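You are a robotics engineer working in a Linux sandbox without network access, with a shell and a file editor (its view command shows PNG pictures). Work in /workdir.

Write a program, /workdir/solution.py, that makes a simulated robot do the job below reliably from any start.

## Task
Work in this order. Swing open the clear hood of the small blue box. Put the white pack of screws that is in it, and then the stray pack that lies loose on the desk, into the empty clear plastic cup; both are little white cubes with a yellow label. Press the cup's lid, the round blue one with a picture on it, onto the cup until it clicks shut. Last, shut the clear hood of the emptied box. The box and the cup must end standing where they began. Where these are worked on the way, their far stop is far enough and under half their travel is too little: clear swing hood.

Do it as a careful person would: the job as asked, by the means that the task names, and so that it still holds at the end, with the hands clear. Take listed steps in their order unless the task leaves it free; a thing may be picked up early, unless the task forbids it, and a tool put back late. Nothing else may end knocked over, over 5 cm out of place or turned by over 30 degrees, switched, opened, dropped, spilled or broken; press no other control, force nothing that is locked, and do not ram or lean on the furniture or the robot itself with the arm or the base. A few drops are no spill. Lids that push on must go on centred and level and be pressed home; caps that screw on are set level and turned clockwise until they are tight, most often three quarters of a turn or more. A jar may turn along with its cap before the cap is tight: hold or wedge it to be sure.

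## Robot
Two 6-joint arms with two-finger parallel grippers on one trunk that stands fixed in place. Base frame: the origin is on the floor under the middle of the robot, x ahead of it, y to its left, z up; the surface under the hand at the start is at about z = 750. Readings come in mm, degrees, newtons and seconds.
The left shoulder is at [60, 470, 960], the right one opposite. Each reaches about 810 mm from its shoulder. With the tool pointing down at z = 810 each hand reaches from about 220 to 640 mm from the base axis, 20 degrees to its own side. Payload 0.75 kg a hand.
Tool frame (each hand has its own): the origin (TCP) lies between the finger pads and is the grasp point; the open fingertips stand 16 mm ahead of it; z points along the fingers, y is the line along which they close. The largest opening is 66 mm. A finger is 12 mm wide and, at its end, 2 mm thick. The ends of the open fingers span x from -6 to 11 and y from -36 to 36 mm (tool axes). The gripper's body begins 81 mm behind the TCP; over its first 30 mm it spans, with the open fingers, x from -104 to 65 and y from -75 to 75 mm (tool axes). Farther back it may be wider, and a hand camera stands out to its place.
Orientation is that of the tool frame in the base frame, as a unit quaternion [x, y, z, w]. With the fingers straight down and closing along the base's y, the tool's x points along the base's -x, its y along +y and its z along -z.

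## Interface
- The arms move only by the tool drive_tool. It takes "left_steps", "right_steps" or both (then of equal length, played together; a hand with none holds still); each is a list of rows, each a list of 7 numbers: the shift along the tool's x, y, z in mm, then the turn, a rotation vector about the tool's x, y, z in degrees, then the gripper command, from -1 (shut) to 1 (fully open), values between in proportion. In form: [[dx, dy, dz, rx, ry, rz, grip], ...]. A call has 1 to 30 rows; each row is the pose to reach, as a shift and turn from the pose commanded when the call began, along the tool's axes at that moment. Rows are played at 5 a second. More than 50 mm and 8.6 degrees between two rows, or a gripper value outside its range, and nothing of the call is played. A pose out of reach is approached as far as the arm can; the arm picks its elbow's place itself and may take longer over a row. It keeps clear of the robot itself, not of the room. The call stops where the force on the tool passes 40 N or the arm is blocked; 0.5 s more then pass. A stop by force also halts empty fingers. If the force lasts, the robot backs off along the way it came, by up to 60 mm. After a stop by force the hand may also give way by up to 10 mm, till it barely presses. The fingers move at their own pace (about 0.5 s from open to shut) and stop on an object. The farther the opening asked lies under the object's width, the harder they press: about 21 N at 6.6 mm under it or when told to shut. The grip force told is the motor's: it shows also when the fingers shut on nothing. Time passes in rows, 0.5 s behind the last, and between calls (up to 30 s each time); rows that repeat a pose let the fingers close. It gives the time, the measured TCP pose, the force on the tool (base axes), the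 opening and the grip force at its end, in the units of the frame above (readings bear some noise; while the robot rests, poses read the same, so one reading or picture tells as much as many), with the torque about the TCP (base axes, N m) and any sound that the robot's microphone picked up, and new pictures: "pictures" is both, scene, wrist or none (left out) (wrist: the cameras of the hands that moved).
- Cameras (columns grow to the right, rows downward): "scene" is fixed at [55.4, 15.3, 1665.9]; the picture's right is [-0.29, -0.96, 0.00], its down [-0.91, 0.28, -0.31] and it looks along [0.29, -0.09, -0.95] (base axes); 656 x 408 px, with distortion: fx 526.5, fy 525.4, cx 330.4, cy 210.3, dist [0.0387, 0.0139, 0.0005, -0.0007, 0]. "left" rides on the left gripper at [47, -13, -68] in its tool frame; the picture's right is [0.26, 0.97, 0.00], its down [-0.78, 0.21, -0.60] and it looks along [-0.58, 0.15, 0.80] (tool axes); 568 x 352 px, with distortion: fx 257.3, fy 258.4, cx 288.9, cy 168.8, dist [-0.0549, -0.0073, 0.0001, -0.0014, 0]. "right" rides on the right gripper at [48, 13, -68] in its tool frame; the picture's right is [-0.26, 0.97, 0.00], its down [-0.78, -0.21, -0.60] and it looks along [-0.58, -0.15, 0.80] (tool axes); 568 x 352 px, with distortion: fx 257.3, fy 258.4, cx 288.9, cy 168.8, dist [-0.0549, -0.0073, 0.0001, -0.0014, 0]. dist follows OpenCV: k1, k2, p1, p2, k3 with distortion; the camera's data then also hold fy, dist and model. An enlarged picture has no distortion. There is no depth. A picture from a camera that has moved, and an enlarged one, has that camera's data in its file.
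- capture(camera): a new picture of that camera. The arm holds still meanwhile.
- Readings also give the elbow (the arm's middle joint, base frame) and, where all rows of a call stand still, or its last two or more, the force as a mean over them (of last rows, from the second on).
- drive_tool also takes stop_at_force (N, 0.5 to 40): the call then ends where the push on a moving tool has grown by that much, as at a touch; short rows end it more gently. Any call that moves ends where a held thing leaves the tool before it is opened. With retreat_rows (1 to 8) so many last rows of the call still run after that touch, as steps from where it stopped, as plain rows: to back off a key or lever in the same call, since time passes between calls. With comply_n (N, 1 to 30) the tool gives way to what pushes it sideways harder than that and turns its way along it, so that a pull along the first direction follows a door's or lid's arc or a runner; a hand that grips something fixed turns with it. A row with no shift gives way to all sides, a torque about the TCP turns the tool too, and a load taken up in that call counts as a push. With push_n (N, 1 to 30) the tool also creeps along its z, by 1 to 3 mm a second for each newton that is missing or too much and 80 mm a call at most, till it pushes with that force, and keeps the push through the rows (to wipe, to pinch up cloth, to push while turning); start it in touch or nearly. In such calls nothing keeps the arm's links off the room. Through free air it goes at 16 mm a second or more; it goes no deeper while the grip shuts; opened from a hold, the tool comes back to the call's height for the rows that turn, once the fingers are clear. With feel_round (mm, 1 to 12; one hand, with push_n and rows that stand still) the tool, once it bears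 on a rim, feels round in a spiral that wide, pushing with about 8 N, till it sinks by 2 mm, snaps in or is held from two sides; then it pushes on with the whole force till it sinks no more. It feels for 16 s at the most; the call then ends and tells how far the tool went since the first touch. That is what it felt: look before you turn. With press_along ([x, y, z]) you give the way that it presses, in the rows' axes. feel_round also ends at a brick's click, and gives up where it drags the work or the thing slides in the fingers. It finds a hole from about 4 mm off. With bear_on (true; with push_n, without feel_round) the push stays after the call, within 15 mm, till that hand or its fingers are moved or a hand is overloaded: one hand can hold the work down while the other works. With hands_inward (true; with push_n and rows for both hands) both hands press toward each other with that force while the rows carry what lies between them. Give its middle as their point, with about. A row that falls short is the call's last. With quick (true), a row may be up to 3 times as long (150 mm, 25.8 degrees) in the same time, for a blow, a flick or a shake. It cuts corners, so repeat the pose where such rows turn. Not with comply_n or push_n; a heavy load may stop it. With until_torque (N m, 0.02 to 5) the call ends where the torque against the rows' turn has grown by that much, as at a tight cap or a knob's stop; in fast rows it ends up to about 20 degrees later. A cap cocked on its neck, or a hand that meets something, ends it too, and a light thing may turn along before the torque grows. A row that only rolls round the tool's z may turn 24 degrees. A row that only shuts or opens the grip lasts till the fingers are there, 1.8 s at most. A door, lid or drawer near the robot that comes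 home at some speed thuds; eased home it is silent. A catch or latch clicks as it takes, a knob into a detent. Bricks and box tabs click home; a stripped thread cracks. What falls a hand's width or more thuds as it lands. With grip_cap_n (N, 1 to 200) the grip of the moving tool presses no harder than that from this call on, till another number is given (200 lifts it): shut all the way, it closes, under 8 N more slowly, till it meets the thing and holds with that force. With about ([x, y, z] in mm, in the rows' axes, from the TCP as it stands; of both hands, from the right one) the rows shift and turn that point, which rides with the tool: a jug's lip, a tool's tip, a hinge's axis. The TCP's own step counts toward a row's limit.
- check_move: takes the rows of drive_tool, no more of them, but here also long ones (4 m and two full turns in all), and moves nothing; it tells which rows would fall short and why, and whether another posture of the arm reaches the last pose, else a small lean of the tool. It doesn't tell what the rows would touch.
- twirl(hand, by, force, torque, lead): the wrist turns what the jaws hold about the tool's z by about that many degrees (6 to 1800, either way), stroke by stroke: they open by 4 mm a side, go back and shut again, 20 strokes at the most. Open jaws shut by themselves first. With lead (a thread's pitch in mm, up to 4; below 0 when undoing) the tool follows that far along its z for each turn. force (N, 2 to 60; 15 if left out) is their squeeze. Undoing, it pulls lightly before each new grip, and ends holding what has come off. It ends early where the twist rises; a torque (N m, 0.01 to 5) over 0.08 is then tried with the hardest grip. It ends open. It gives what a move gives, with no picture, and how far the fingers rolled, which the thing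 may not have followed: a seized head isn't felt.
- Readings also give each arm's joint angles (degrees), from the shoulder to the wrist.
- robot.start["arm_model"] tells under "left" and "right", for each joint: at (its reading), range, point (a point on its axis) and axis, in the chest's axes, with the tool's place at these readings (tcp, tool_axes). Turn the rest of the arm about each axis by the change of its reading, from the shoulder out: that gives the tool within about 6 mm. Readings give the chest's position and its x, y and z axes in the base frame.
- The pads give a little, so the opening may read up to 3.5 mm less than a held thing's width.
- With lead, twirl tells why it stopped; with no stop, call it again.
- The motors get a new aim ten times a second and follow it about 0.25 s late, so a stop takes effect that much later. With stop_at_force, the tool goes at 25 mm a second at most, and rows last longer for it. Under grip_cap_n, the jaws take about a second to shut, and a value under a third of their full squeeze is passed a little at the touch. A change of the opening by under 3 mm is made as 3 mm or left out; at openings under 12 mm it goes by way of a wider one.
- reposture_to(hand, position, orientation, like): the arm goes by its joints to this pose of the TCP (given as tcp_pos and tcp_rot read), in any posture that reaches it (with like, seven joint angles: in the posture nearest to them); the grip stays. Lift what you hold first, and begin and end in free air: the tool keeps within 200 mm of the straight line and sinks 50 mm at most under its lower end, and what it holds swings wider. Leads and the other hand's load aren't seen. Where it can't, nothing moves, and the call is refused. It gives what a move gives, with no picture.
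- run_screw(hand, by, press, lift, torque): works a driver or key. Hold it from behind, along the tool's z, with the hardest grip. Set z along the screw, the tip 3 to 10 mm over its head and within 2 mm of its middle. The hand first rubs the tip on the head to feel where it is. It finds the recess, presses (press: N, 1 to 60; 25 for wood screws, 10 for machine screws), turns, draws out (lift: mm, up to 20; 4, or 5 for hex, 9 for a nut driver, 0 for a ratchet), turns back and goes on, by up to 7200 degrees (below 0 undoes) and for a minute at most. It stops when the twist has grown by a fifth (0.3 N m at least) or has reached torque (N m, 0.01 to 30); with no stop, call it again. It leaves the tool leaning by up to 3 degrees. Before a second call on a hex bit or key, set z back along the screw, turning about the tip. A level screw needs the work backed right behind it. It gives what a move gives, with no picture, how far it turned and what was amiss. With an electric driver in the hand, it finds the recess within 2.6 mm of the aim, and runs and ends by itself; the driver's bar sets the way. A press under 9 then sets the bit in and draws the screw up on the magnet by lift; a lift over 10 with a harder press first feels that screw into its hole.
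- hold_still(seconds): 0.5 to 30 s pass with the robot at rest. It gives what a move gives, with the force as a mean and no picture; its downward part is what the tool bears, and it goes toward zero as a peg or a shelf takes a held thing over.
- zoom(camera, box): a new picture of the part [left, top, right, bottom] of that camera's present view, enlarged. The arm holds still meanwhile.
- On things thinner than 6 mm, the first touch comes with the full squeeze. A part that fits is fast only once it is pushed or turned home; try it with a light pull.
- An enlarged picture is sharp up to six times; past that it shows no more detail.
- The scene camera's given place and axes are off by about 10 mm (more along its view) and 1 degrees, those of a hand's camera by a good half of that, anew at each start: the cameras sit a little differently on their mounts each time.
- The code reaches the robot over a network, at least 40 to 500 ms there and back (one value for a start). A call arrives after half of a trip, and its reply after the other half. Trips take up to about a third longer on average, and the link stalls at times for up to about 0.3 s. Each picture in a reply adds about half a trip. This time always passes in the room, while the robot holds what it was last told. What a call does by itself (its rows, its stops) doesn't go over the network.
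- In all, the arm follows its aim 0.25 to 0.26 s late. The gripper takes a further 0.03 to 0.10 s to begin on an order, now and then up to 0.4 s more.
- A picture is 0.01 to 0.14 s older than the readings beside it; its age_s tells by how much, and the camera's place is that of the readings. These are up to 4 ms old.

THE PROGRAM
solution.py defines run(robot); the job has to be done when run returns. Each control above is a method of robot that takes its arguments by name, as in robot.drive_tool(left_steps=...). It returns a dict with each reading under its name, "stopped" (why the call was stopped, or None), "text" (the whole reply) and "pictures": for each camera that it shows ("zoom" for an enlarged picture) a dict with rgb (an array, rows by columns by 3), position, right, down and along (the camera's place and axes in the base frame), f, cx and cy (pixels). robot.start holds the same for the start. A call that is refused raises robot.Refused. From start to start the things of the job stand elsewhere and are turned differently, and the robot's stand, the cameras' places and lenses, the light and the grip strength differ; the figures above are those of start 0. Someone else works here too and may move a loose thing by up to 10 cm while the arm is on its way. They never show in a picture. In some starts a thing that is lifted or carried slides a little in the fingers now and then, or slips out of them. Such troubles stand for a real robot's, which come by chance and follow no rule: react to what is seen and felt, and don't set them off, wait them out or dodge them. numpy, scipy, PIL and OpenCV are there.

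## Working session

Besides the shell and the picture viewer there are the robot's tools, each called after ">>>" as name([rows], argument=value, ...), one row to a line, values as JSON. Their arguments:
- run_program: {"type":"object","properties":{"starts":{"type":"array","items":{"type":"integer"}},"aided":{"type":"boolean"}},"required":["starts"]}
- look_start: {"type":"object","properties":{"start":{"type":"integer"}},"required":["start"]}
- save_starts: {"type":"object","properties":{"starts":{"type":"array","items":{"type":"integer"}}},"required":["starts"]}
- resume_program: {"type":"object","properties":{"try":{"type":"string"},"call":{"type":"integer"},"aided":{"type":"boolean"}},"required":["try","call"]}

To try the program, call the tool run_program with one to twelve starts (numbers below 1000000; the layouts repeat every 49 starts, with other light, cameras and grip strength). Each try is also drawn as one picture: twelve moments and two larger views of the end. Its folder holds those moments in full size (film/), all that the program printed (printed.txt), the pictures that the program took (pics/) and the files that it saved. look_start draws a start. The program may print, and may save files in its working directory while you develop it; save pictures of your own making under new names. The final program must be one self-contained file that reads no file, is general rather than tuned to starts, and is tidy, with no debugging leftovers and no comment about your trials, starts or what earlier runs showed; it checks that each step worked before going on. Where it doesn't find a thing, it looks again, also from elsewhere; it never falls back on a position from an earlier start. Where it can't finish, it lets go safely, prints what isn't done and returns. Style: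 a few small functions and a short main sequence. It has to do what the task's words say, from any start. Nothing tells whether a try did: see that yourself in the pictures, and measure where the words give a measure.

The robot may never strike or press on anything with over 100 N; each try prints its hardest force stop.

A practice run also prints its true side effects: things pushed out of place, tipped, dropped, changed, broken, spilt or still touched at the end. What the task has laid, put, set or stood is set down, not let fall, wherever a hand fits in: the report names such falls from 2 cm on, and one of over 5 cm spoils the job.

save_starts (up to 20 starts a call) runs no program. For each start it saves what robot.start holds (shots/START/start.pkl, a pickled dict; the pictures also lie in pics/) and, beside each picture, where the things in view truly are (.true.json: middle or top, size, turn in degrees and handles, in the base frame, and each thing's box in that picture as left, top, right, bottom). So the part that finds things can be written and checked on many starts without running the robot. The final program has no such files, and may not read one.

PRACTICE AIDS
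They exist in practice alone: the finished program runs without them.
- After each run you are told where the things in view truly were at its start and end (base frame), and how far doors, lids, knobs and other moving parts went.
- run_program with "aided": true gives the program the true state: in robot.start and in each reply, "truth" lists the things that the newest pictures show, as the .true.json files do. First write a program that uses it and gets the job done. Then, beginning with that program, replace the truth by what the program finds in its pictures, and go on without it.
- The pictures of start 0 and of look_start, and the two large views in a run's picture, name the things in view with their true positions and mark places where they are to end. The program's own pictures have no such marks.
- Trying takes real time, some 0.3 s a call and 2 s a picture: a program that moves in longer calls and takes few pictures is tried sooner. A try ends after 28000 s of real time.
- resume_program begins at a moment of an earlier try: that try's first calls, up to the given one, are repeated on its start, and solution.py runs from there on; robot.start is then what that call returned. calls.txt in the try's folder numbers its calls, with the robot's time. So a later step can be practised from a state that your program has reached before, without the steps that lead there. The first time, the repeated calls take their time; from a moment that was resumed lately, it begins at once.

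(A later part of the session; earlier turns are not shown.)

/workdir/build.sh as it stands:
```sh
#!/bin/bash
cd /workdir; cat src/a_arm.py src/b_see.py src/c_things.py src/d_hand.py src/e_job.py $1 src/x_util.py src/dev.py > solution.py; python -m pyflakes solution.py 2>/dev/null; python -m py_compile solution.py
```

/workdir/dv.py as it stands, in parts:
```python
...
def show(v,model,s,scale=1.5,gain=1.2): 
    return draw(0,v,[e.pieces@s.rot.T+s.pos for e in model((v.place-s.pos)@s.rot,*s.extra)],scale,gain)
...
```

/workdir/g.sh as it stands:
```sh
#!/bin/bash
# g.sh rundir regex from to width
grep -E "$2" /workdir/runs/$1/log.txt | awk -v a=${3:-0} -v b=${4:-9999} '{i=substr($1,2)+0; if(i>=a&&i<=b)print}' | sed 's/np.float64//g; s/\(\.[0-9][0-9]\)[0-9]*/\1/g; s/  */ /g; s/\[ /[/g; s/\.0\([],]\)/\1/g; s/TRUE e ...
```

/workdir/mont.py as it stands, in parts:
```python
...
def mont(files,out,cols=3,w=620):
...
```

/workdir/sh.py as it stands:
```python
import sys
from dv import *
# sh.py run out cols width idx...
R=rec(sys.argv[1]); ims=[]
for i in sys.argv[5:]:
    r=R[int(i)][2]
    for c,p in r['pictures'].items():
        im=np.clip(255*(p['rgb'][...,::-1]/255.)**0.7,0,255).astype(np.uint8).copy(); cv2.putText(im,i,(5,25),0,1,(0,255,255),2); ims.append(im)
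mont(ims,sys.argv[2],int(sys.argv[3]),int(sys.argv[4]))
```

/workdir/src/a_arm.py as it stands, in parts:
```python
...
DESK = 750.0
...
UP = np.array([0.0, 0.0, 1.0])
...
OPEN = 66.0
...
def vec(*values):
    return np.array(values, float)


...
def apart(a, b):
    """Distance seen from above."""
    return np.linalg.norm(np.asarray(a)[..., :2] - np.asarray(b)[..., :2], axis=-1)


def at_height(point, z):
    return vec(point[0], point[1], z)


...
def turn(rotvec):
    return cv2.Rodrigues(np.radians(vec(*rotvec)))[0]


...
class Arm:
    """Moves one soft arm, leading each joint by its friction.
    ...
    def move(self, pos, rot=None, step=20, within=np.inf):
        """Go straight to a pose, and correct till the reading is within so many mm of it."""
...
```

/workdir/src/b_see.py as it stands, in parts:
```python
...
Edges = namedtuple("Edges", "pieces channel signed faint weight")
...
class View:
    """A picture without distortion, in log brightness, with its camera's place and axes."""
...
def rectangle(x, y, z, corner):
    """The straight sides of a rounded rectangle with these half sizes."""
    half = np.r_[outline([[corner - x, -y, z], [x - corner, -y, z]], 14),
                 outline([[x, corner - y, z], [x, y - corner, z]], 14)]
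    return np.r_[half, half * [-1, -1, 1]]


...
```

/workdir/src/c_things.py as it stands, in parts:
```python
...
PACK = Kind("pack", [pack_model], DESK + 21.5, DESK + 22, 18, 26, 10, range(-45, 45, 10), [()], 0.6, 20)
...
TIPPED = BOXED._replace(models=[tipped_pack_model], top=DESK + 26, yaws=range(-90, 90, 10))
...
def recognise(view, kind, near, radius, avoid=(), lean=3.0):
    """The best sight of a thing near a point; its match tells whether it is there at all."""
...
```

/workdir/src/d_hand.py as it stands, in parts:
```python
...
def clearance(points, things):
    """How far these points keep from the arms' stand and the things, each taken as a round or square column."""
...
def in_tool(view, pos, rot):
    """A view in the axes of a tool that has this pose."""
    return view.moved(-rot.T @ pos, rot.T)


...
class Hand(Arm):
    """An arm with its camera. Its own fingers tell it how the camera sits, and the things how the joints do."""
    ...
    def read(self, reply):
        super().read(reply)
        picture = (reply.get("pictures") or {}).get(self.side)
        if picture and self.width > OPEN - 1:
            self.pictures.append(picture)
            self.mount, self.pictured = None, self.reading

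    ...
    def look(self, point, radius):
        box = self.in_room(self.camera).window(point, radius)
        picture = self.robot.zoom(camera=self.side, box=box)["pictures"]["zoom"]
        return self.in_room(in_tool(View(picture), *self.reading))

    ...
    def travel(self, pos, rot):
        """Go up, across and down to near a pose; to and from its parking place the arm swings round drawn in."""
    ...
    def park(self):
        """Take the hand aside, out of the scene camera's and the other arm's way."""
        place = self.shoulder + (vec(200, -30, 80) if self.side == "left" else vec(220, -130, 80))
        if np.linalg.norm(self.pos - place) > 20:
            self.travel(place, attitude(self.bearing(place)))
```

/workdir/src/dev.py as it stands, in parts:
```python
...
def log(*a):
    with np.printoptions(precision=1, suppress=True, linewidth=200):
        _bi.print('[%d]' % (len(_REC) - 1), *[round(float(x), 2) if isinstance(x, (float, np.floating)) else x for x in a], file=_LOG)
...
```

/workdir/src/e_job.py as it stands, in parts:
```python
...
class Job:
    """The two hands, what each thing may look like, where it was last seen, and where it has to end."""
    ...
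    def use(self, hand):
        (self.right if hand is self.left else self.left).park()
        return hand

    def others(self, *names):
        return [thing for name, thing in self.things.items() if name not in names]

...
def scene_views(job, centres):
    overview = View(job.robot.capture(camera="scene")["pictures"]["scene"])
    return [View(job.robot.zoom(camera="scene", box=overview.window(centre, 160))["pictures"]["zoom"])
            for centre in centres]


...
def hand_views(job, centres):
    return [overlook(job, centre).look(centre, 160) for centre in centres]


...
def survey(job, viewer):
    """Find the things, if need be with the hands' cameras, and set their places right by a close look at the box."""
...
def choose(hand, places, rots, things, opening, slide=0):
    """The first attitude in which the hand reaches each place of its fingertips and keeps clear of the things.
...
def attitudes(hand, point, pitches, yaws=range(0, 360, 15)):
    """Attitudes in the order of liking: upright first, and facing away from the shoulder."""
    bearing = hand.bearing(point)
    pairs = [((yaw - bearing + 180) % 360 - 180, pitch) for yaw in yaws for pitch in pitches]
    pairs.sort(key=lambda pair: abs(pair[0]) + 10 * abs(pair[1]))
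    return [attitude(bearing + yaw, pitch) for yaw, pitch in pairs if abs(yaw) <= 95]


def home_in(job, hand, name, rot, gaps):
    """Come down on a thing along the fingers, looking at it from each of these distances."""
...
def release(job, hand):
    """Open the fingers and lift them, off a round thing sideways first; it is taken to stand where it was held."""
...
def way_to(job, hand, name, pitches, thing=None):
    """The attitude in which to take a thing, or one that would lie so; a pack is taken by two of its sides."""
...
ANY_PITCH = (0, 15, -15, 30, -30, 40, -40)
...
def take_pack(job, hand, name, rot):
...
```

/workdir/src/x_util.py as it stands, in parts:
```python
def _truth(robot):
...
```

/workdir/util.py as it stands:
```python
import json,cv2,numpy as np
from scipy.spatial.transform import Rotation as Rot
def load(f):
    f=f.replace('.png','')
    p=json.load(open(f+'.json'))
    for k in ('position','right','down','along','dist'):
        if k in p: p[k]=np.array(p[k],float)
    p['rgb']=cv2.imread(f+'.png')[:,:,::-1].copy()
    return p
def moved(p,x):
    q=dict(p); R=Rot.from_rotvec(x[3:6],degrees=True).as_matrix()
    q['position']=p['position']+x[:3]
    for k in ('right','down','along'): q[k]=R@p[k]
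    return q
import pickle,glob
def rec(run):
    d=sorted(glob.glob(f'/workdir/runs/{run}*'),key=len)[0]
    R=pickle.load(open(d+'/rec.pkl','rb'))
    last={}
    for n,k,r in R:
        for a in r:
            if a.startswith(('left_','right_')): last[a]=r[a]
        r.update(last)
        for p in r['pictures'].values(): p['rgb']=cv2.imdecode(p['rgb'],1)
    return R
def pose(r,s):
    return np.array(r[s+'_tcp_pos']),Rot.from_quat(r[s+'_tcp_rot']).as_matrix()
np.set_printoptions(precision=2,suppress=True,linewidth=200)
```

```bash
cd /workdir; cat jumps.py; python jumps.py 02 03 2>&1 | tail -40 | cut -c1-200
```

```text
import sys,glob,pickle,os,numpy as np
for f in sorted(sum((glob.glob(f'/workdir/runs/{p}*/rec.pkl') for p in sys.argv[1:]),[])):
    R=pickle.load(open(f,'rb')); last={}; out=[]
    for i,(n,k,r) in enumerate(R):
        if not r.get('truth') or 'left_tcp_pos' not in r: continue
        now={}
        for t in r['truth']:
            if t['name'] in('blue swing-hood box','clear water cup','blue cup lid','sealed pack of screws'): now.setdefault(t['name'],[]).append(t)
        for nm,L in now.items():
            if nm in last and len(L)==len(last[nm][0]):
                P,j,hp=last[nm]
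                for t in L:
                    p=min(P,key=lambda p:np.linalg.norm(np.subtract(p['centre'],t['centre'])))
                    d=np.subtract(t['centre'],p['centre']); h=[np.array(r[s+'_tcp_pos']) for s in('left','right')]
                    a=min(np.linalg.norm(x-p['centre']) for x in hp); b=min(np.linalg.norm(x-p['centre']) for x in h)
                    held=any(r[s+'_gripper_force']>3 or R[j][2][s+'_gripper_force']>3 for s in('left','right'))
                    if np.linalg.norm(d)>12 and i-j<3 and np.linalg.norm(d)<130 and (not held or a>70) and min(a,b)>30: out.append(f"{i} {nm.split()[-1]} at {np.int_(p['centre'])} by {np.int_(d)} tilt {t.get('tilt')} dyaw {(t.get('yaw',0)-p.get('yaw',0)):.0f} hand {a:.0f}>{b:.0f}")
            last[nm]=(L,i,[np.array(r[s+'_tcp_pos']) for s in('left','right')])
    print(f.split('/')[-2],*out[:3],sep=' | ')
021_start24 | 34 cup at [566 -44 795] by [-6 30  0] tilt 0 dyaw 0 hand 148>100
021_start37 | 166 screws at [ 551 -302  782] by [ 1  0 22] tilt 3 dyaw 182 hand 71>71 | 218 box at [531  72 772] by [13 -2  0] tilt 0 dyaw 0 hand 72>60 | 237 box at [543  70 772] by [-11   7   0] tilt
022_start0
023_start0 | 109 screws at [420  75 765] by [-20   0   0] tilt 0 dyaw -2 hand 82>62
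023_start29 | 164 screws at [437 -27 782] by [-1  1 21] tilt 6 dyaw 95 hand 77>75
023_start33 | 86 cup at [407  31 795] by [-64  10   0] tilt 1 dyaw 6 hand 152>102 | 88 cup at [343  41 795] by [-14   3   0] tilt 0 dyaw 1 hand 114>161 | 194 screws at [511 129 765] by [-14  -2   0] t
023_start46 | 302 box at [432 127 772] by [-32   4  41] tilt 1 dyaw 1 hand 56>107 | 303 box at [400 131 813] by [-16  33  23] tilt 20 dyaw 8 hand 56>78 | 305 box at [384 164 836] by [-25   1  54] tilt
024_start18 | 91 screws at [466  25 765] by [-12   1   0] tilt 0 dyaw 0 hand 86>69
024_start45
024_start8 | 161 screws at [513 125 765] by [-12  -1   0] tilt 0 dyaw -1 hand 88>71
025_start14 | 501 screws at [525  31 767] by [-11  17  43] tilt 90 dyaw 0 hand 52>97 | 501 box at [528  28 772] by [-12  17  43] tilt 0 dyaw 0 hand 48>94 | 502 screws at [514  48 810] by [-2  2 66] ti
026_start14 | 69 screws at [520  27 765] by [-16  -3   0] tilt 0 dyaw 5 hand 79>65 | 162 screws at [ 447 -168  782] by [ 0  0 21] tilt 5 dyaw 10 hand 72>69
026_start26 | 70 screws at [513 126 765] by [-15  -2   0] tilt 0 dyaw 0 hand 85>69 | 161 screws at [368   1 782] by [-5 -3 22] tilt 5 dyaw -76 hand 71>71 | 219 box at [517 122 772] by [12 -1  0] tilt 
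026_start38 | 67 screws at [513 127 765] by [-17   1   0] tilt 0 dyaw 1 hand 82>62 | 67 box at [525 127 772] by [-15   2   0] tilt 0 dyaw 1 hand 76>52 | 101 screws at [ 434 -133  761] by [-92 -42  25]
027_start46
028_start46
029_start46
030_start1 | 71 screws at [469  25 770] by [-10  10  35] tilt 1 dyaw 0 hand 59>95 | 71 box at [480  25 777] by [-9 10 35] tilt 1 dyaw 0 hand 52>89 | 72 screws at [459  35 805] by [-11  13  69] tilt 2 
030_start11 | 164 screws at [326 -64 782] by [ 1  1 22] tilt 5 dyaw -167 hand 74>72 | 263 screws at [325 -64 793] by [-23 108   0] tilt 5 dyaw 0 hand 72>143 | 264 screws at [302  44 793] by [  0   0 -
030_start14 | 50 screws at [514  25 765] by [-8 21 37] tilt 0 dyaw 0 hand 55>95 | 50 box at [525  25 772] by [-8 21 37] tilt 0 dyaw 0 hand 48>90 | 51 screws at [506  46 802] by [ -4  35 -37] tilt 0 dy
030_start46 | 112 screws at [ 369 -142  761] by [-54  70  26] tilt 9 dyaw 37 hand 187>100
031_start1 | 79 screws at [469  24 765] by [-12  -2   0] tilt 0 dyaw 2 hand 83>66 | 79 box at [481  24 772] by [-12  -1   0] tilt 0 dyaw 2 hand 76>55 | 273 screws at [382 -58 780] by [  8 -10   0] til
031_start14 | 58 screws at [516  25 765] by [-18  -1   0] tilt 0 dyaw 3 hand 78>63 | 58 box at [528  26 772] by [-15  -1   0] tilt 0 dyaw 3 hand 72>52
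031_start15 | 93 screws at [466  76 765] by [-12   1   0] tilt 0 dyaw 0 hand 86>67 | 183 screws at [424 -74 782] by [-4 -3 22] tilt 7 dyaw -165 hand 71>71
031_start22 | 188 screws at [440 -98 782] by [ 4  2 21] tilt 7 dyaw 10 hand 70>69
031_start27 | 110 screws at [352 -82 761] by [-20  99  30] tilt 11 dyaw -311 hand 209>123 | 163 screws at [ 436 -125  783] by [-1  1 20] tilt 5 dyaw 4 hand 71>70 | 262 screws at [362  64 794] by [  1 
032_start3 | 82 screws at [ 405 -132  761] by [  9 124  29] tilt 10 dyaw 54 hand 215>141 | 138 screws at [309  52 782] by [ 2 -2 21] tilt 6 dyaw -94 hand 71>71
032_start31 | 31 cup at [349 125 795] by [-82  -3   0] tilt 0 dyaw -2 hand 101>74 | 139 screws at [282 -34 761] by [16 98 28] tilt 7 dyaw -78 hand 203>117
032_start33 | 103 screws at [ 317 -154  761] by [60 33 27] tilt 7 dyaw -208 hand 170>65 | 156 screws at [375 -15 782] by [ 1  2 21] tilt 5 dyaw 187 hand 72>72
032_start36 | 154 screws at [384   9 761] by [ -2 -61   0] tilt 0 dyaw 0 hand 104>59 | 248 screws at [435 -88 782] by [-2 -1 21] tilt 6 dyaw 4 hand 72>71 | 340 screws at [434 -88 791] by [-33  87   4]
032_start44 | 101 cup at [445 -59 795] by [ 27 -65 -21] tilt 85 dyaw -42 hand 157>101
032_start6
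033_start17
033_start21 | 106 screws at [395  16 761] by [-53  52   0] tilt 0 dyaw -4 hand 103>57 | 184 screws at [ 495 -131  782] by [-3  0 22] tilt 5 dyaw 2 hand 74>70 | 243 box at [528  19 772] by [14 -1  0] t
033_start30 | 60 screws at [514  32 765] by [-12   2   0] tilt 0 dyaw 2 hand 82>63 | 218 box at [507  33 772] by [12 -2  0] tilt 0 dyaw -1 hand 70>60
033_start32 | 107 screws at [306  62 761] by [ 29 -57   0] tilt 0 dyaw 1 hand 105>60 | 187 screws at [ 317 -212  783] by [ 1 -1 20] tilt 2 dyaw 21 hand 70>69
033_start35 | 107 screws at [340  26 761] by [-10 -95   0] tilt 0 dyaw 1 hand 102>59
033_start41 | 69 screws at [514 126 765] by [-14   1   0] tilt 0 dyaw -1 hand 83>63 | 69 box at [526 126 772] by [-12   1   0] tilt 0 dyaw -1 hand 77>53 | 105 screws at [ 396 -215  761] by [-38  91  2
033_start44 | 128 screws at [363  16 761] by [59 50  0] tilt 0 dyaw 1 hand 103>58 | 224 screws at [466 -80 782] by [-3  1 22] tilt 6 dyaw 262 hand 70>70 | 286 box at [519  75 772] by [13 -2  0] tilt 0
033_start48 | 173 screws at [359 -15 782] by [-3  1 21] tilt 7 dyaw 77 hand 71>71 | 280 screws at [222  46 794] by [  0  -1 -14] tilt 9 dyaw 0 hand 72>58
```

```bash
cd /workdir; cat runs/032_start44/printed.txt | head -30; ./g.sh 032_start44 "survey|TROUBLE" 100 170 250 | head -30
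```

```text
Trouble: the cup is not where it was
Trouble: the cup is not where it was
The pack does not show.
The pack does not show.
Trouble: a thing is not to be seen
Trouble: the pack is not where it was
The pack does not show.
Trouble: the cup is not where it was
Trouble: the cup is not where it was
Not done: put the box's pack into the cup, put the stray pack into the cup, press the lid onto the cup, bring the cup back, shut the hood, leave the cup where it began
[102] TROUBLE the cup is not where it was [('hood', 72, [517, 75, 788]), ('screws', [509, 75, 765], 0), ('cup', [472, -124, 774], 85), ('screws', [321, -161, 761], 0), ('lid', [480, -250, 863], 0)]
[115] survey box 758.0 [514.5 89.8 758.7] [12.8 15. 17.6 20.2 65.1 65.3] e [-2.5 14.8] 72.0
[115] survey lid 866.0 [474.1 -234.4 867.3] [23. 24.6 24.8 34.9 35.2 77. ] e [-5.9 15.6] 
[115] survey cup 839.5 [497.8 -178.8 839.9] [17.7 18.9 21.2 21.5 22.8 47.3] e [25.8 -54.8] 
[115] survey stray 771.5 [316.9 -143.2 771.4] [44.6 48.5 66.7 66.7 86.2 86.4] e [-4.1 17.8] 
```

```bash
cd /workdir; ./g.sh 032_start44 "survey|TROUBLE" 116 400 200 | head -30; python - <<'E'
from util import *
R=rec('032_start44')
print([(i,k.get('camera')) for i,(n,k,r) in enumerate(R) if n in('zoom','capture') and i>116][:80])
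E
```

```text
[179] TROUBLE the cup is not where it was [('hood', 72, [509, 75, 788]), ('screws', [519, -196, 923], 15), ('cup', [472, -124, 774], 85), ('screws', [321, -161, 761], 0), ('lid', [480, -250, 863], 0)]
[198] survey box 758.0 [506.6 90. 758.9] [13.3 16.5 18. 21.4 63.8 64.4] e [-2.4 15. ] 72.0
[198] survey lid 866.0 [474.1 -234.4 867.3] [23.1 25. 25. 34.9 35.2 77. ] e [-5.9 15.6] 
[198] survey cup 839.5 [497.1 -178.6 840. ] [17.5 21.9 24.4 27.1 31.8 46.9] e [28.1 -53.6] 
[198] survey stray 771.5 [316.9 -143.2 771.4] [45.5 48.4 66.7 66.8 86.3 86.3] e [-4.1 17.8] 
[198] survey pack 775.5 [600.5 -124.9 775.8] [41.5 42.6 44.2 44.9 45.5 48.4] e [47.5 -1.9] 
[230] survey box 758.0 [516.2 87.5 759.1] [17.4 21.7 31.4 32.2 50.2 56.9] e [7.2 12.5] 72.0
[230] survey lid 866.0 [471.3 -250.2 865. ] [27.9 28.9 30.8 32.8 82.4 84.1] e [-8.7 -0.2] 
[230] survey cup 839.5 [568.8 -59.3 840.2] [27.2 28.5 29.2 30.9 33. 37.7] e [99.8 65.7] 
[230] survey stray 771.5 [311.7 -165.4 772.2] [46.7 47.5 49.9 57.7 80. 82.3] e [-9.3 -4.4] 
[230] survey pack 775.5 [197.1 -459.1 775.4] [46.9 47.5 48. 49.9 50.8 57.7] e [-123.9 -298.1] 
[230] TROUBLE a thing is not to be seen [('hood', 72, [509, 75, 788]), ('screws', [553, -123, 763], 90), ('cup', [469, -125, 774], 85), ('screws', [321, -161, 761], 0), ('lid', [480, -250, 863], 0)]
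[265] survey box 758.0 [516.3 87.5 759.1] [14.4 22.9 31.4 35. 49.6 55.9] e [7.3 12.5] 72.0
[265] survey lid 866.0 [471.6 -250.2 865. ] [27.4 28.9 32.4 33.1 82.2 84. ] e [-8.4 -0.2] 
[265] survey cup 839.5 [592.3 -183.5 839.7] [27.9 31.1 32.2 36.3 39.2 40.7] e [123.3 -58.5] 
[265] survey stray 771.5 [311.9 -165.3 771.8] [47.5 48.5 51.1 63.3 80.4 82. ] e [-9.1 -4.3] 
[265] survey pack 775.5 [197.1 -460.1 775.2] [47.5 47.5 48.5 50.9 51.1 63.3] e [-123.9 -299.1] 
[286] TROUBLE the pack is not where it was [('hood', 72, [509, 75, 788]), ('screws', [553, -123, 763], 90), ('cup', [469, -125, 774], 85), ('screws', [321, -161, 761], 0), ('lid', [480, -250, 863], 0)
[298] survey box 758.0 [506.6 90. 758.9] [12.7 16.5 19.1 20.6 63.6 64.5] e [-2.4 15. ] 72.0
[298] survey lid 866.0 [474.1 -234.4 867.3] [23. 24.4 24.7 35.1 35.2 77. ] e [-5.9 15.6] 
[298] survey cup 839.5 [497.8 -178. 839.7] [17.6 21.8 22.7 28.8 31.8 44. ] e [28.8 -53. ] 
[298] survey stray 771.5 [316.9 -143.2 771.4] [46. 48.5 66.7 66.8 86.3 86.3] e [-4.1 17.8] 
[298] survey pack 775.5 [600.5 -124.9 775.8] [41.8 42.7 44.2 45. 46. 48.5] e [47.5 -1.9] 
[330] survey box 758.0 [516.8 87.5 759.1] [15.1 21.3 34.4 45.3 51.8 56.1] e [7.8 12.5] 72.0
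[330] survey lid 866.0 [471.2 -251. 864.8] [28.1 28.2 32. 32.8 82.2 84.1] e [-8.8 -1. ] 
[330] survey cup 839.5 [634.5 -190.6 841. ] [28.7 29.3 29.6 31.5 37.4 38.1] e [165.5 -65.6] 
[330] survey stray 771.5 [311.1 -166.8 772.1] [48.2 48.6 50.6 63.2 80.2 82. ] e [-9.9 -5.8] 
[330] survey pack 775.5 [196.1 -460.7 774.9] [47.7 48.2 48.6 49. 50.6 63.2] e [-124.9 -299.7] 
[347] TROUBLE the cup is not where it was [('hood', 72, [509, 75, 788]), ('screws', [553, -123, 763], 90), ('cup', [469, -125, 774], 85), ('screws', [321, -161, 761], 0), ('lid', [480, -250, 863], 0)]
[382] survey box 758.0 [516.9 86.7 759. ] [16.2 22.9 30.4 34.3 52.5 56.4] e [7.9 11.7] 72.0
[(119, 'left'), (122, 'left'), (130, 'right'), (137, 'left'), (139, 'left'), (140, 'left'), (143, 'left'), (166, 'right'), (168, 'right'), (170, 'right'), (179, 'right'), (190, 'scene'), (191, 'scene'), (192, 'scene'), (193, 'scene'), (194, 'scene'), (195, 'scene'), (196, 'scene'), (197, 'scene'), (198, 'scene'), (202, 'left'), (206, 'left'), (209, 'left'), (212, 'left'), (219, 'right'), (223, 'right'), (227, 'right'), (230, 'right'), (237, 'left'), (241, 'left'), (244, 'left'), (247, 'left'), (254, 'right'), (258, 'right'), (262, 'right'), (265, 'right'), (272, 'left'), (274, 'left'), (282, 'right'), (286, 'right'), (290, 'scene'), (291, 'scene'), (292, 'scene'), (293, 'scene'), (294, 'scene'), (295, 'scene'), (296, 'scene'), (297, 'scene'), (298, 'scene'), (302, 'left'), (306, 'left'), (309, 'left'), (312, 'left'), (319, 'right'), (323, 'right'), (327, 'right'), (330, 'right'), (337, 'left'), (339, 'left'), (347, 'right'), (354, 'left'), (358, 'left'), (361, 'left'), (364, 'left'), (371, 'right'), (375, 'right'), (379, 'right'), (382, 'right'), (389, 'left'), (391, 'left'), (399, 'right')]
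```

```bash
cd /workdir; python sh.py 032_start44 v/a.png 3 520 196 219 223
```

```text
(no output)
```

View /workdir/v/a.png

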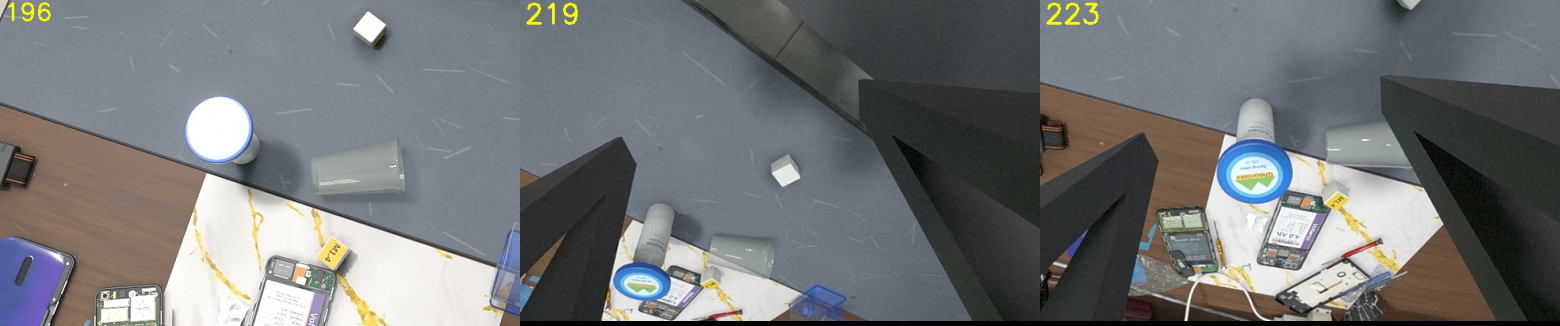

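```bash
cd /workdir; cat > x9.py <<'E'


def truth_stray(job):
    L = _truth(job.robot)['sealed pack of screws']
    return max(L, key=lambda t: apart(t['centre'], job.things['box'].pos))


def run(robot):
    job = Job(robot)
    job.left.park(); job.right.park()
    survey(job, scene_views)
    box = job.things['box'].pos
    hand = job.use(job.right)
    spots = [box + [15, -100, 0], box + [25, -170, 0], box + [0, -240, 0], box + [10, -130, 0]]
    spots = [s for s in spots if clearance(at_height(s, DESK), job.others('stray')) > 45]
    log('spots', spots)
    def sight(self, thing, radius=20):
        self.look(thing.pos, thing.kind.radius + radius)
        log('SAMPLE hand', self.offsets, self.mount.pos)
        t = truth_stray(job)
        return thing._replace(pos=at_height(t['centre'], thing.kind.level), rot=turn([0, 0, t['yaw']]))
    for n, spot in enumerate(spots[:3]):
        rot = way_to(job, hand, 'stray', ANY_PITCH)
        if rot is None: break
        take_pack(job, hand, 'stray', rot)
        Hand.sight = sight
        rot = choose(hand, [at_height(spot, DESK + 10)], attitudes(hand, spot, [0, 15, 30]), job.others('stray'), OPEN)
        if rot is None: break
        last = n == len(spots[:3]) - 1
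        place = at_height(spot, PACK.level + (70 if last else 2)) - rot @ hand.load.offset
        hand.travel(place + 25 * UP, rot)
        hand.move(place, rot @ turn([0, 40 * last, 0]), 6)
        release(job, hand)
        hand.park()
        scene_views(job, [spot + [-30, 20, 50]])
        log('SAMPLE scene')
        t = truth_stray(job)
        job.things['stray'] = job.things['stray']._replace(pos=at_height(t['centre'], PACK.level), rot=turn([0, 0, t['yaw']]))
        log('at', t)
        hand_views(job, [at_height(spot, DESK + 50) + [-30, -40, 0]]) if spot[1] < 40 else 0
        log('SAMPLE hand', hand.offsets, hand.mount.pos)
    rot = way_to(job, hand, 'stray', ANY_PITCH)
    if rot is not None:
        home_in(job, hand, 'stray', rot, (160, 90, 45))
E
./build.sh x9.py; echo ok
```

```text
ok
```

>>> run_program(starts=[1007,2001,3013], aided=true)

```text
start 1007: the program ran to its end; ended at 150 s after 66 calls; force stops 0; side effects: spare screws is still touched; picture: runs/034_start1007/film.png
truly, at the start (base frame, mm): clear swing hood middle [468.0, 75.0, 803.0], turned to -0.0 degrees (shut 0.0, open 72.0); sealed pack of screws middle [467.0, 75.0, 765.0], turned -90.0 degrees; clear water cup middle [366.0, 63.0, 795.0], turned -132.0 degrees; sealed pack of screws middle [352.0, -82.0, 761.0], turned 132.0 degrees; blue bottle cap middle [538.0, 279.0, 1061.0], turned -50.0 degrees; large water bottle middle [538.0, 279.0, 907.0], turned -50.0 degrees; blue cup lid middle [430.0, -250.0, 863.0], turned -90.0 degrees; blue swing-hood box middle [479.0, 75.0, 772.0], turned -90.0 degrees; white talc bottle middle [430.0, -250.0, 803.0], turned -90.0 degrees; loudspeaker module middle [534.0, -168.0, 755.0], turned -87.0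 degrees; steel wristwatch middle [732.0, 63.0, 899.0], turned -62.0 degrees; white phone battery middle [583.0, -146.0, 755.0], turned -87.0 degrees; tall black gift box lid middle [782.0, 314.0, 946.0], turned -90.0 degrees; watch bracelet end middle [760.0, 78.0, 897.0], turned to -0.0 degrees (shut 0.0, open 100.0)
truly, at the end (base frame, mm): clear swing hood middle [468.0, 75.0, 803.0], turned to -0.0 degrees (shut 0.0, open 72.0); sealed pack of screws middle [467.0, 75.0, 765.0], turned -90.0 degrees; clear water cup middle [366.0, 63.0, 795.0], turned -132.0 degrees; sealed pack of screws middle [506.0, 3.0, 761.0], turned 139.0 degrees; blue swing-hood box middle [479.0, 75.0, 772.0], turned -90.0 degrees; red precision screwdriver middle [609.0, -46.0, 754.0], turned -131.0 degrees; small black screwdriver middle [654.0, 43.0, 753.0], turned 58.0 degrees; blue pry stick middle [673.0, 15.0, 753.0], turned -120.0 degrees; white phone battery middle [583.0, -146.0, 755.0], turned -87.0 degrees; clear tool bag middle [675.0, 19.0, 755.0]; loudspeaker module middle [534.0, -168.0, 755.0], turned -87.0 degrees; opened grey phone middle [597.0, -145.0, 753.0], turned -87.0 degrees; black main board middle [647.0, -142.0, 755.0], turned -87.0 degrees; black back shell middle [704.0, -51.0, 754.0], turned -119.0 degrees; sim card tray middle [706.0, -55.0, 752.0], turned -30.0 degrees; masking tape scrap middle [707.0, -59.0, 753.0], its own corners [[712.0, -47.0, 753.0], [702.0, -47.0, 753.0], [701.0, -71.0, 753.0], [711.0, -71.0, 752.0]], 100% lying open
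truly, parts that move: clear swing hood turns from 0 (shut) to 72 (open) degrees: -0 at the start, -0 to -0 on the way, -0 at the end; watch bracelet end turns from 0 (shut) to 100 (open) degrees: -0 at the start, -0 to -0 on the way, -0 at the end; warmer switch slides from 0 (shut) to 16 (open) mm: -0 at the start, -0 to -0 on the way, -0 at the end
ecent call last):
  File "solution.py", line 1330, in run
    _run(_Proxy(robot))
    ~~~~^^^^^^^^^^^^^^^
  File "solution.py", line 1257, in run
    take_pack(job, hand, 'stray', rot)
    ~~~~~~~~~^^^^^^^^^^^^^^^^^^^^^^^^^
  File "solution.py", line 1005, in take_pack
    close_on(job, hand, name, 16)
    ~~~~~~~~^^^^^^^^^^^^^^^^^^^^^
  File "solution.py", line 751, in close_on
    must(thing.kind.width - 8 < width < thing.kind.width + 3, f"the {name} is not in the fingers")
    ~~~~^^^^^^^^^^^^^^^^^^^^^^^^^^^^^^^^^^^^^^^^^^^^^^^^^^^^^^^^^^^^^^^^^^^^^^^^^^^^^^^^^^^^^^^^^^
  File "solution.py", line 37, in must
    raise Trouble(complaint)
<run_path>.Trouble: the stray is not in the fingers

start 2001: the program ran to its end; ended at 116 s after 49 calls; force stops 0; side effects: spare screws is still touched; picture: runs/034_start2001/film.png
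truly, at the start (base frame, mm): clear swing hood middle [518.0, 125.0, 803.0], turned to -0.0 degrees (shut 0.0, open 72.0); sealed pack of screws middle [517.0, 125.0, 765.0], turned -90.0 degrees; clear water cup middle [341.0, 98.0, 795.0], turned 123.0 degrees; sealed pack of screws middle [396.0, -215.0, 761.0], turned -11.0 degrees; blue cup lid middle [480.0, -200.0, 863.0], turned -90.0 degrees; white talc bottle middle [480.0, -200.0, 803.0], turned -90.0 degrees; blue bottle cap middle [588.0, 329.0, 1061.0], turned -50.0 degrees; loudspeaker module middle [584.0, -118.0, 755.0], turned -87.0 degrees; large water bottle middle [588.0, 329.0, 907.0], turned -50.0 degrees; blue swing-hood box middle [529.0, 125.0, 772.0], turned -90.0 degrees; white phone battery middle [633.0, -96.0, 755.0], turned -87.0 degrees; used tissue wad middle [646.0, -151.0, 753.0]; opened grey phone middle [647.0, -95.0, 753.0], turned -87.0 degrees; red precision screwdriver middle [659.0, 4.0, 754.0], turned -131.0 degrees; green main board middle [666.0, -250.0, 755.0], turned 112.0 degrees
truly, at the end (base frame, mm): clear swing hood middle [518.0, 125.0, 803.0], turned to -0.0 degrees (shut 0.0, open 72.0); sealed pack of screws middle [517.0, 125.0, 765.0], turned -90.0 degrees; clear water cup middle [341.0, 98.0, 795.0], turned 123.0 degrees; sealed pack of screws middle [251.0, -177.0, 794.0], turned -11.0 degrees; white talc bottle middle [480.0, -200.0, 803.0], turned -90.0 degrees; white talc bottle cap middle [480.0, -200.0, 855.0], turned -90.0 degrees; blue cup lid middle [480.0, -200.0, 863.0], turned -90.0 degrees; loudspeaker module middle [584.0, -118.0, 755.0], turned -87.0 degrees; blue bottle cap middle [588.0, 329.0, 1061.0], turned -50.0 degrees;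 large water bottle middle [588.0, 329.0, 907.0], turned -50.0 degrees; white phone battery middle [633.0, -96.0, 755.0], turned -87.0 degrees; used tissue wad middle [646.0, -151.0, 753.0]; opened grey phone middle [647.0, -95.0, 753.0], turned -87.0 degrees; blue swing-hood box middle [529.0, 125.0, 772.0], turned -90.0 degrees; green main board middle [666.0, -250.0, 755.0], turned 112.0 degrees; red precision screwdriver middle [659.0, 4.0, 754.0], turned -131.0 degrees
truly, parts that move: clear swing hood turns from 0 (shut) to 72 (open) degrees: -0 at the start, -0 to -0 on the way, -0 at the end; watch bracelet end turns from 0 (shut) to 100 (open) degrees: -0 at the start, -0 to -0 on the way, -0 at the end

start 3013: the program ran to its end; ended at 151 s after 66 calls; force stops 0; side effects: none; picture: runs/034_start3013/film.png
truly, at the start (base frame, mm): clear swing hood middle [518.0, 75.0, 803.0], turned to -0.0 degrees (shut 0.0, open 72.0); sealed pack of screws middle [517.0, 75.0, 765.0], turned -90.0 degrees; clear water cup middle [566.0, -44.0, 795.0], turned -1.0 degrees; sealed pack of screws middle [282.0, -263.0, 761.0], turned -30.0 degrees; blue cup lid middle [480.0, -250.0, 863.0], turned -90.0 degrees; white talc bottle middle [480.0, -250.0, 803.0], turned -90.0 degrees; warmer switch middle [537.0, 714.0, 783.0], slid to -0.0 (shut 0.0, open 16.0); loudspeaker module middle [584.0, -168.0, 755.0], turned -87.0 degrees; screen warmer middle [620.0, 780.0, 785.0], turned -90.0 degrees; blue swing-hood box middle [529.0, 75.0, 772.0], turned -90.0 degrees; white phone battery middle [633.0, -146.0, 755.0], turned -87.0 degrees; opened grey phone middle [647.0, -145.0, 753.0], turned -87.0 degrees; used tissue wad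 middle [646.0, -201.0, 753.0]; red precision screwdriver middle [659.0, -46.0, 754.0], turned -131.0 degrees
truly, at the end (base frame, mm): clear swing hood middle [518.0, 75.0, 803.0], turned to -0.0 degrees (shut 0.0, open 72.0); sealed pack of screws middle [517.0, 75.0, 765.0], turned -90.0 degrees; clear water cup middle [566.0, -44.0, 795.0], turned -1.0 degrees; sealed pack of screws middle [479.0, -120.0, 761.0], turned -165.0 degrees; loudspeaker module middle [584.0, -168.0, 755.0], turned -87.0 degrees; white talc bottle middle [480.0, -250.0, 803.0], turned -90.0 degrees; blue cup lid middle [480.0, -250.0, 863.0], turned -90.0 degrees; white phone battery middle [633.0, -146.0, 755.0], turned -87.0 degrees; opened grey phone middle [647.0, -145.0, 753.0], turned -87.0 degrees; used tissue wad middle [646.0, -201.0, 753.0]; red precision screwdriver middle [659.0, -46.0, 754.0], turned -131.0 degrees; blue swing-hood box middle [529.0, 75.0, 772.0], turned -90.0 degrees; black main board middle [697.0, -142.0, 755.0], turned -87.0 degrees; green main board middle [666.0, -300.0, 755.0], turned 112.0 degrees; orange precision screwdriver middle [700.0, -240.0, 754.0], turned 108.0 degrees; fingerprint sensor middle [743.0, -186.0, 751.0], turned -65.0 degrees
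truly, parts that move: clear swing hood turns from 0 (shut) to 72 (open) degrees: -0 at the start, -0 to -0 on the way, -0 at the end; warmer switch slides from 0 (shut) to 16 (open) mm: -0 at the start, -0 to -0 on the way, -0 at the end; watch bracelet end turns from 0 (shut) to 100 (open) degrees: -0 at the start, -0 to -0 on the way, -0 at the end
```

```bash
cd /workdir; for r in 1007 2001 3013; do ./g.sh 034_start$r "SAMPLE|spots|\] at " 0 999 170; done
```

```text
[28] spots [array([498. , -20.3, 758. ]), array([508. , -90.3, 758. ]), array([483. , -160.3, 758. ]), array([493. , -50.3, 758. ])]
[52] SAMPLE scene
[52] at {'name': 'sealed pack of screws', 'centre': [498, -4, 761], 'size': [26, 26, 22], 'yaw': 137, 'tilt': 0, 'foot_top_z': [750, 772]}
[56] SAMPLE hand [-0.1 0.1 0.6 -2.7 0.8 -4. ] [4.7 1.5 -3.1]
[59] SAMPLE hand [-0.1 0.1 0.6 -2.7 0.8 -4. ] [4.7 1.5 -3.1]
[61] SAMPLE hand [-0.1 0.1 0.6 -2.7 0.8 -4. ] [4.7 1.5 -3.1]
[63] SAMPLE hand [-0.1 0.1 0.6 -2.7 0.8 -4. ] [4.7 1.5 -3.1]
[28] spots [array([538.9, 29.4, 758. ]), array([548.9, -40.6, 758. ]), array([523.9, -110.6, 758. ]), array([533.9, -0.6, 758. ])]
[45] SAMPLE hand [0. -0.1 0.2 -2. -0.5 -3.9] [-3.2 0.3 -2.3]
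[47] SAMPLE hand [0. -0.1 0.2 -2. -0.5 -3.9] [-3.2 0.3 -2.3]
[49] SAMPLE hand [0. -0.1 0.2 -2. -0.5 -3.9] [-3.2 0.3 -2.3]
[31] spots [array([516.2, -173.6, 758. ])]
[55] SAMPLE scene
[55] at {'name': 'sealed pack of screws', 'centre': [479, -120, 761], 'size': [26, 26, 22], 'yaw': -165, 'tilt': 180, 'foot_top_z': [750, 772]}
[59] SAMPLE hand [-0. -0.1 0.2 0.8 1.3 0.6] [-2.2 -0.8 -2.7]
[62] SAMPLE hand [-0. -0.1 0.2 0.8 1.3 0.6] [-2.2 -0.8 -2.7]
[64] SAMPLE hand [-0. -0.1 0.2 0.8 1.3 0.6] [-2.2 -0.8 -2.7]
[66] SAMPLE hand [-0. -0.1 0.2 0.8 1.3 0.6] [-2.2 -0.8 -2.7]
```

```bash
cd /workdir; python sh.py 034_start1007 v/a.png 5 320 52 56 59 61 63; python sh.py 034_start3013 v/b.png 5 320 55 59 62 64 66; python -c "
import cv2,numpy as np
cv2.imwrite('v/a.png',np.vstack([cv2.imread('v/a.png'),cv2.imread('v/b.png')]))"
```

```text
(no output)
```

View /workdir/v/a.png

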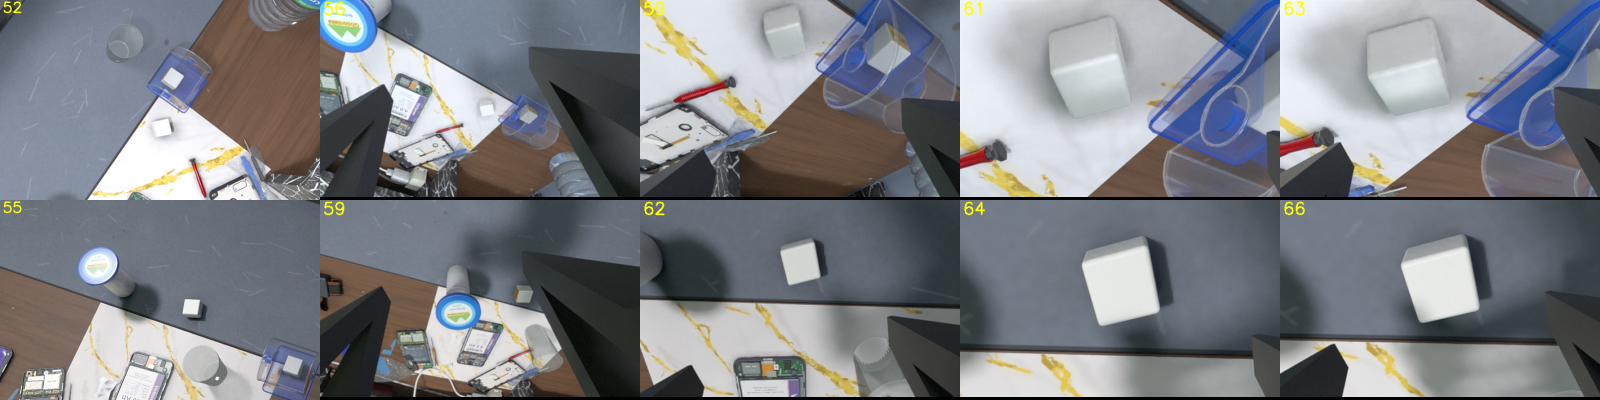

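```bash
cd /workdir; cat > t14.py <<'E'
from dv import *
import re,pickle
exec(open('/workdir/src/d_hand.py').read())
num=lambda s: np.array([float(x) for x in s.split()])
def um(f): return lambda eye:[Edges(rectangle(12.85,12.85,0,3),"grey",False,f,1)]
def lab(eye): return [Edges(rectangle(11.7,9.8,0,2)[:, ::-1],"blue",True,0.1,1)]
def handview(R,i,side,off,m):
    class Rb: start=R[0][2]
    a=Arm(Rb,side); a.offsets=off; r=R[i][2]; a.read(r)
    return in_tool(in_tool(View(r['pictures']['zoom']),*a.reading),m,np.eye(3)).moved(a.pos,a.rot)
if __name__=='__main__':
  ims=[]
  R=rec('034_start1007'); off,m=num('-0.1 0.1 0.6 -2.7 0.8 -4.'),num('4.7 1.5 -3.1')
  for i in (52,56,59,61,63):
    v=View(R[i][2]['pictures']['zoom']) if i==52 else handview(R,i,'right',off,m)
    o=[]
    for M in (pack_model,um(.06),um(.03),um(.015)):
        s=recognise(v,PACK._replace(models=[M]),vec(498,-4,0),25,lean=0.7 if i==52 else 3); o.append((s.pos[:2].round(),round(s.match,2)))
        if M is not pack_model and len(o)==3: ims.append(show(v,M,s,1,1))
    print(i,o)
  R=rec('032_start44')
  for i in (196,223):
    v=View(R[i][2]['pictures']['zoom'])
    s=recognise(v,TIPPED._replace(models=[lab]),vec(553,-123,0),40,lean=0.7); print(i,s.pos,s.match); ims.append(show(v,lab,s,1,1))
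  mont(ims,'v/a.png',4,400)
E
python t14.py
```

```text
52 [(array([498., -29.]), np.float64(0.68)), (array([498., -29.]), np.float64(0.74)), (array([498., -29.]), np.float64(0.85)), (array([498., -29.]), np.float64(0.91))]
56 [(array([495., -20.]), np.float64(0.59)), (array([495., -20.]), np.float64(0.65)), (array([495., -20.]), np.float64(0.78)), (array([495., -20.]), np.float64(0.84))]
59 [(array([498., -17.]), np.float64(0.45)), (array([489., -25.]), np.float64(0.47)), (array([498., -16.]), np.float64(0.66)), (array([498., -16.]), np.float64(0.75))]
61 [(array([497., -17.]), np.float64(0.41)), (array([501., -15.]), np.float64(0.53)), (array([501., -15.]), np.float64(0.72)), (array([501., -15.]), np.float64(0.83))]
63 [(array([473.,  -2.]), np.float64(0.42)), (array([502., -14.]), np.float64(0.62)), (array([502., -14.]), np.float64(0.81)), (array([502., -14.]), np.float64(0.9))]
196 [ 549.   -107.66  775.23] 0.7603739609578651
223 [ 566.16 -118.    775.09] 0.7668689140833103
```

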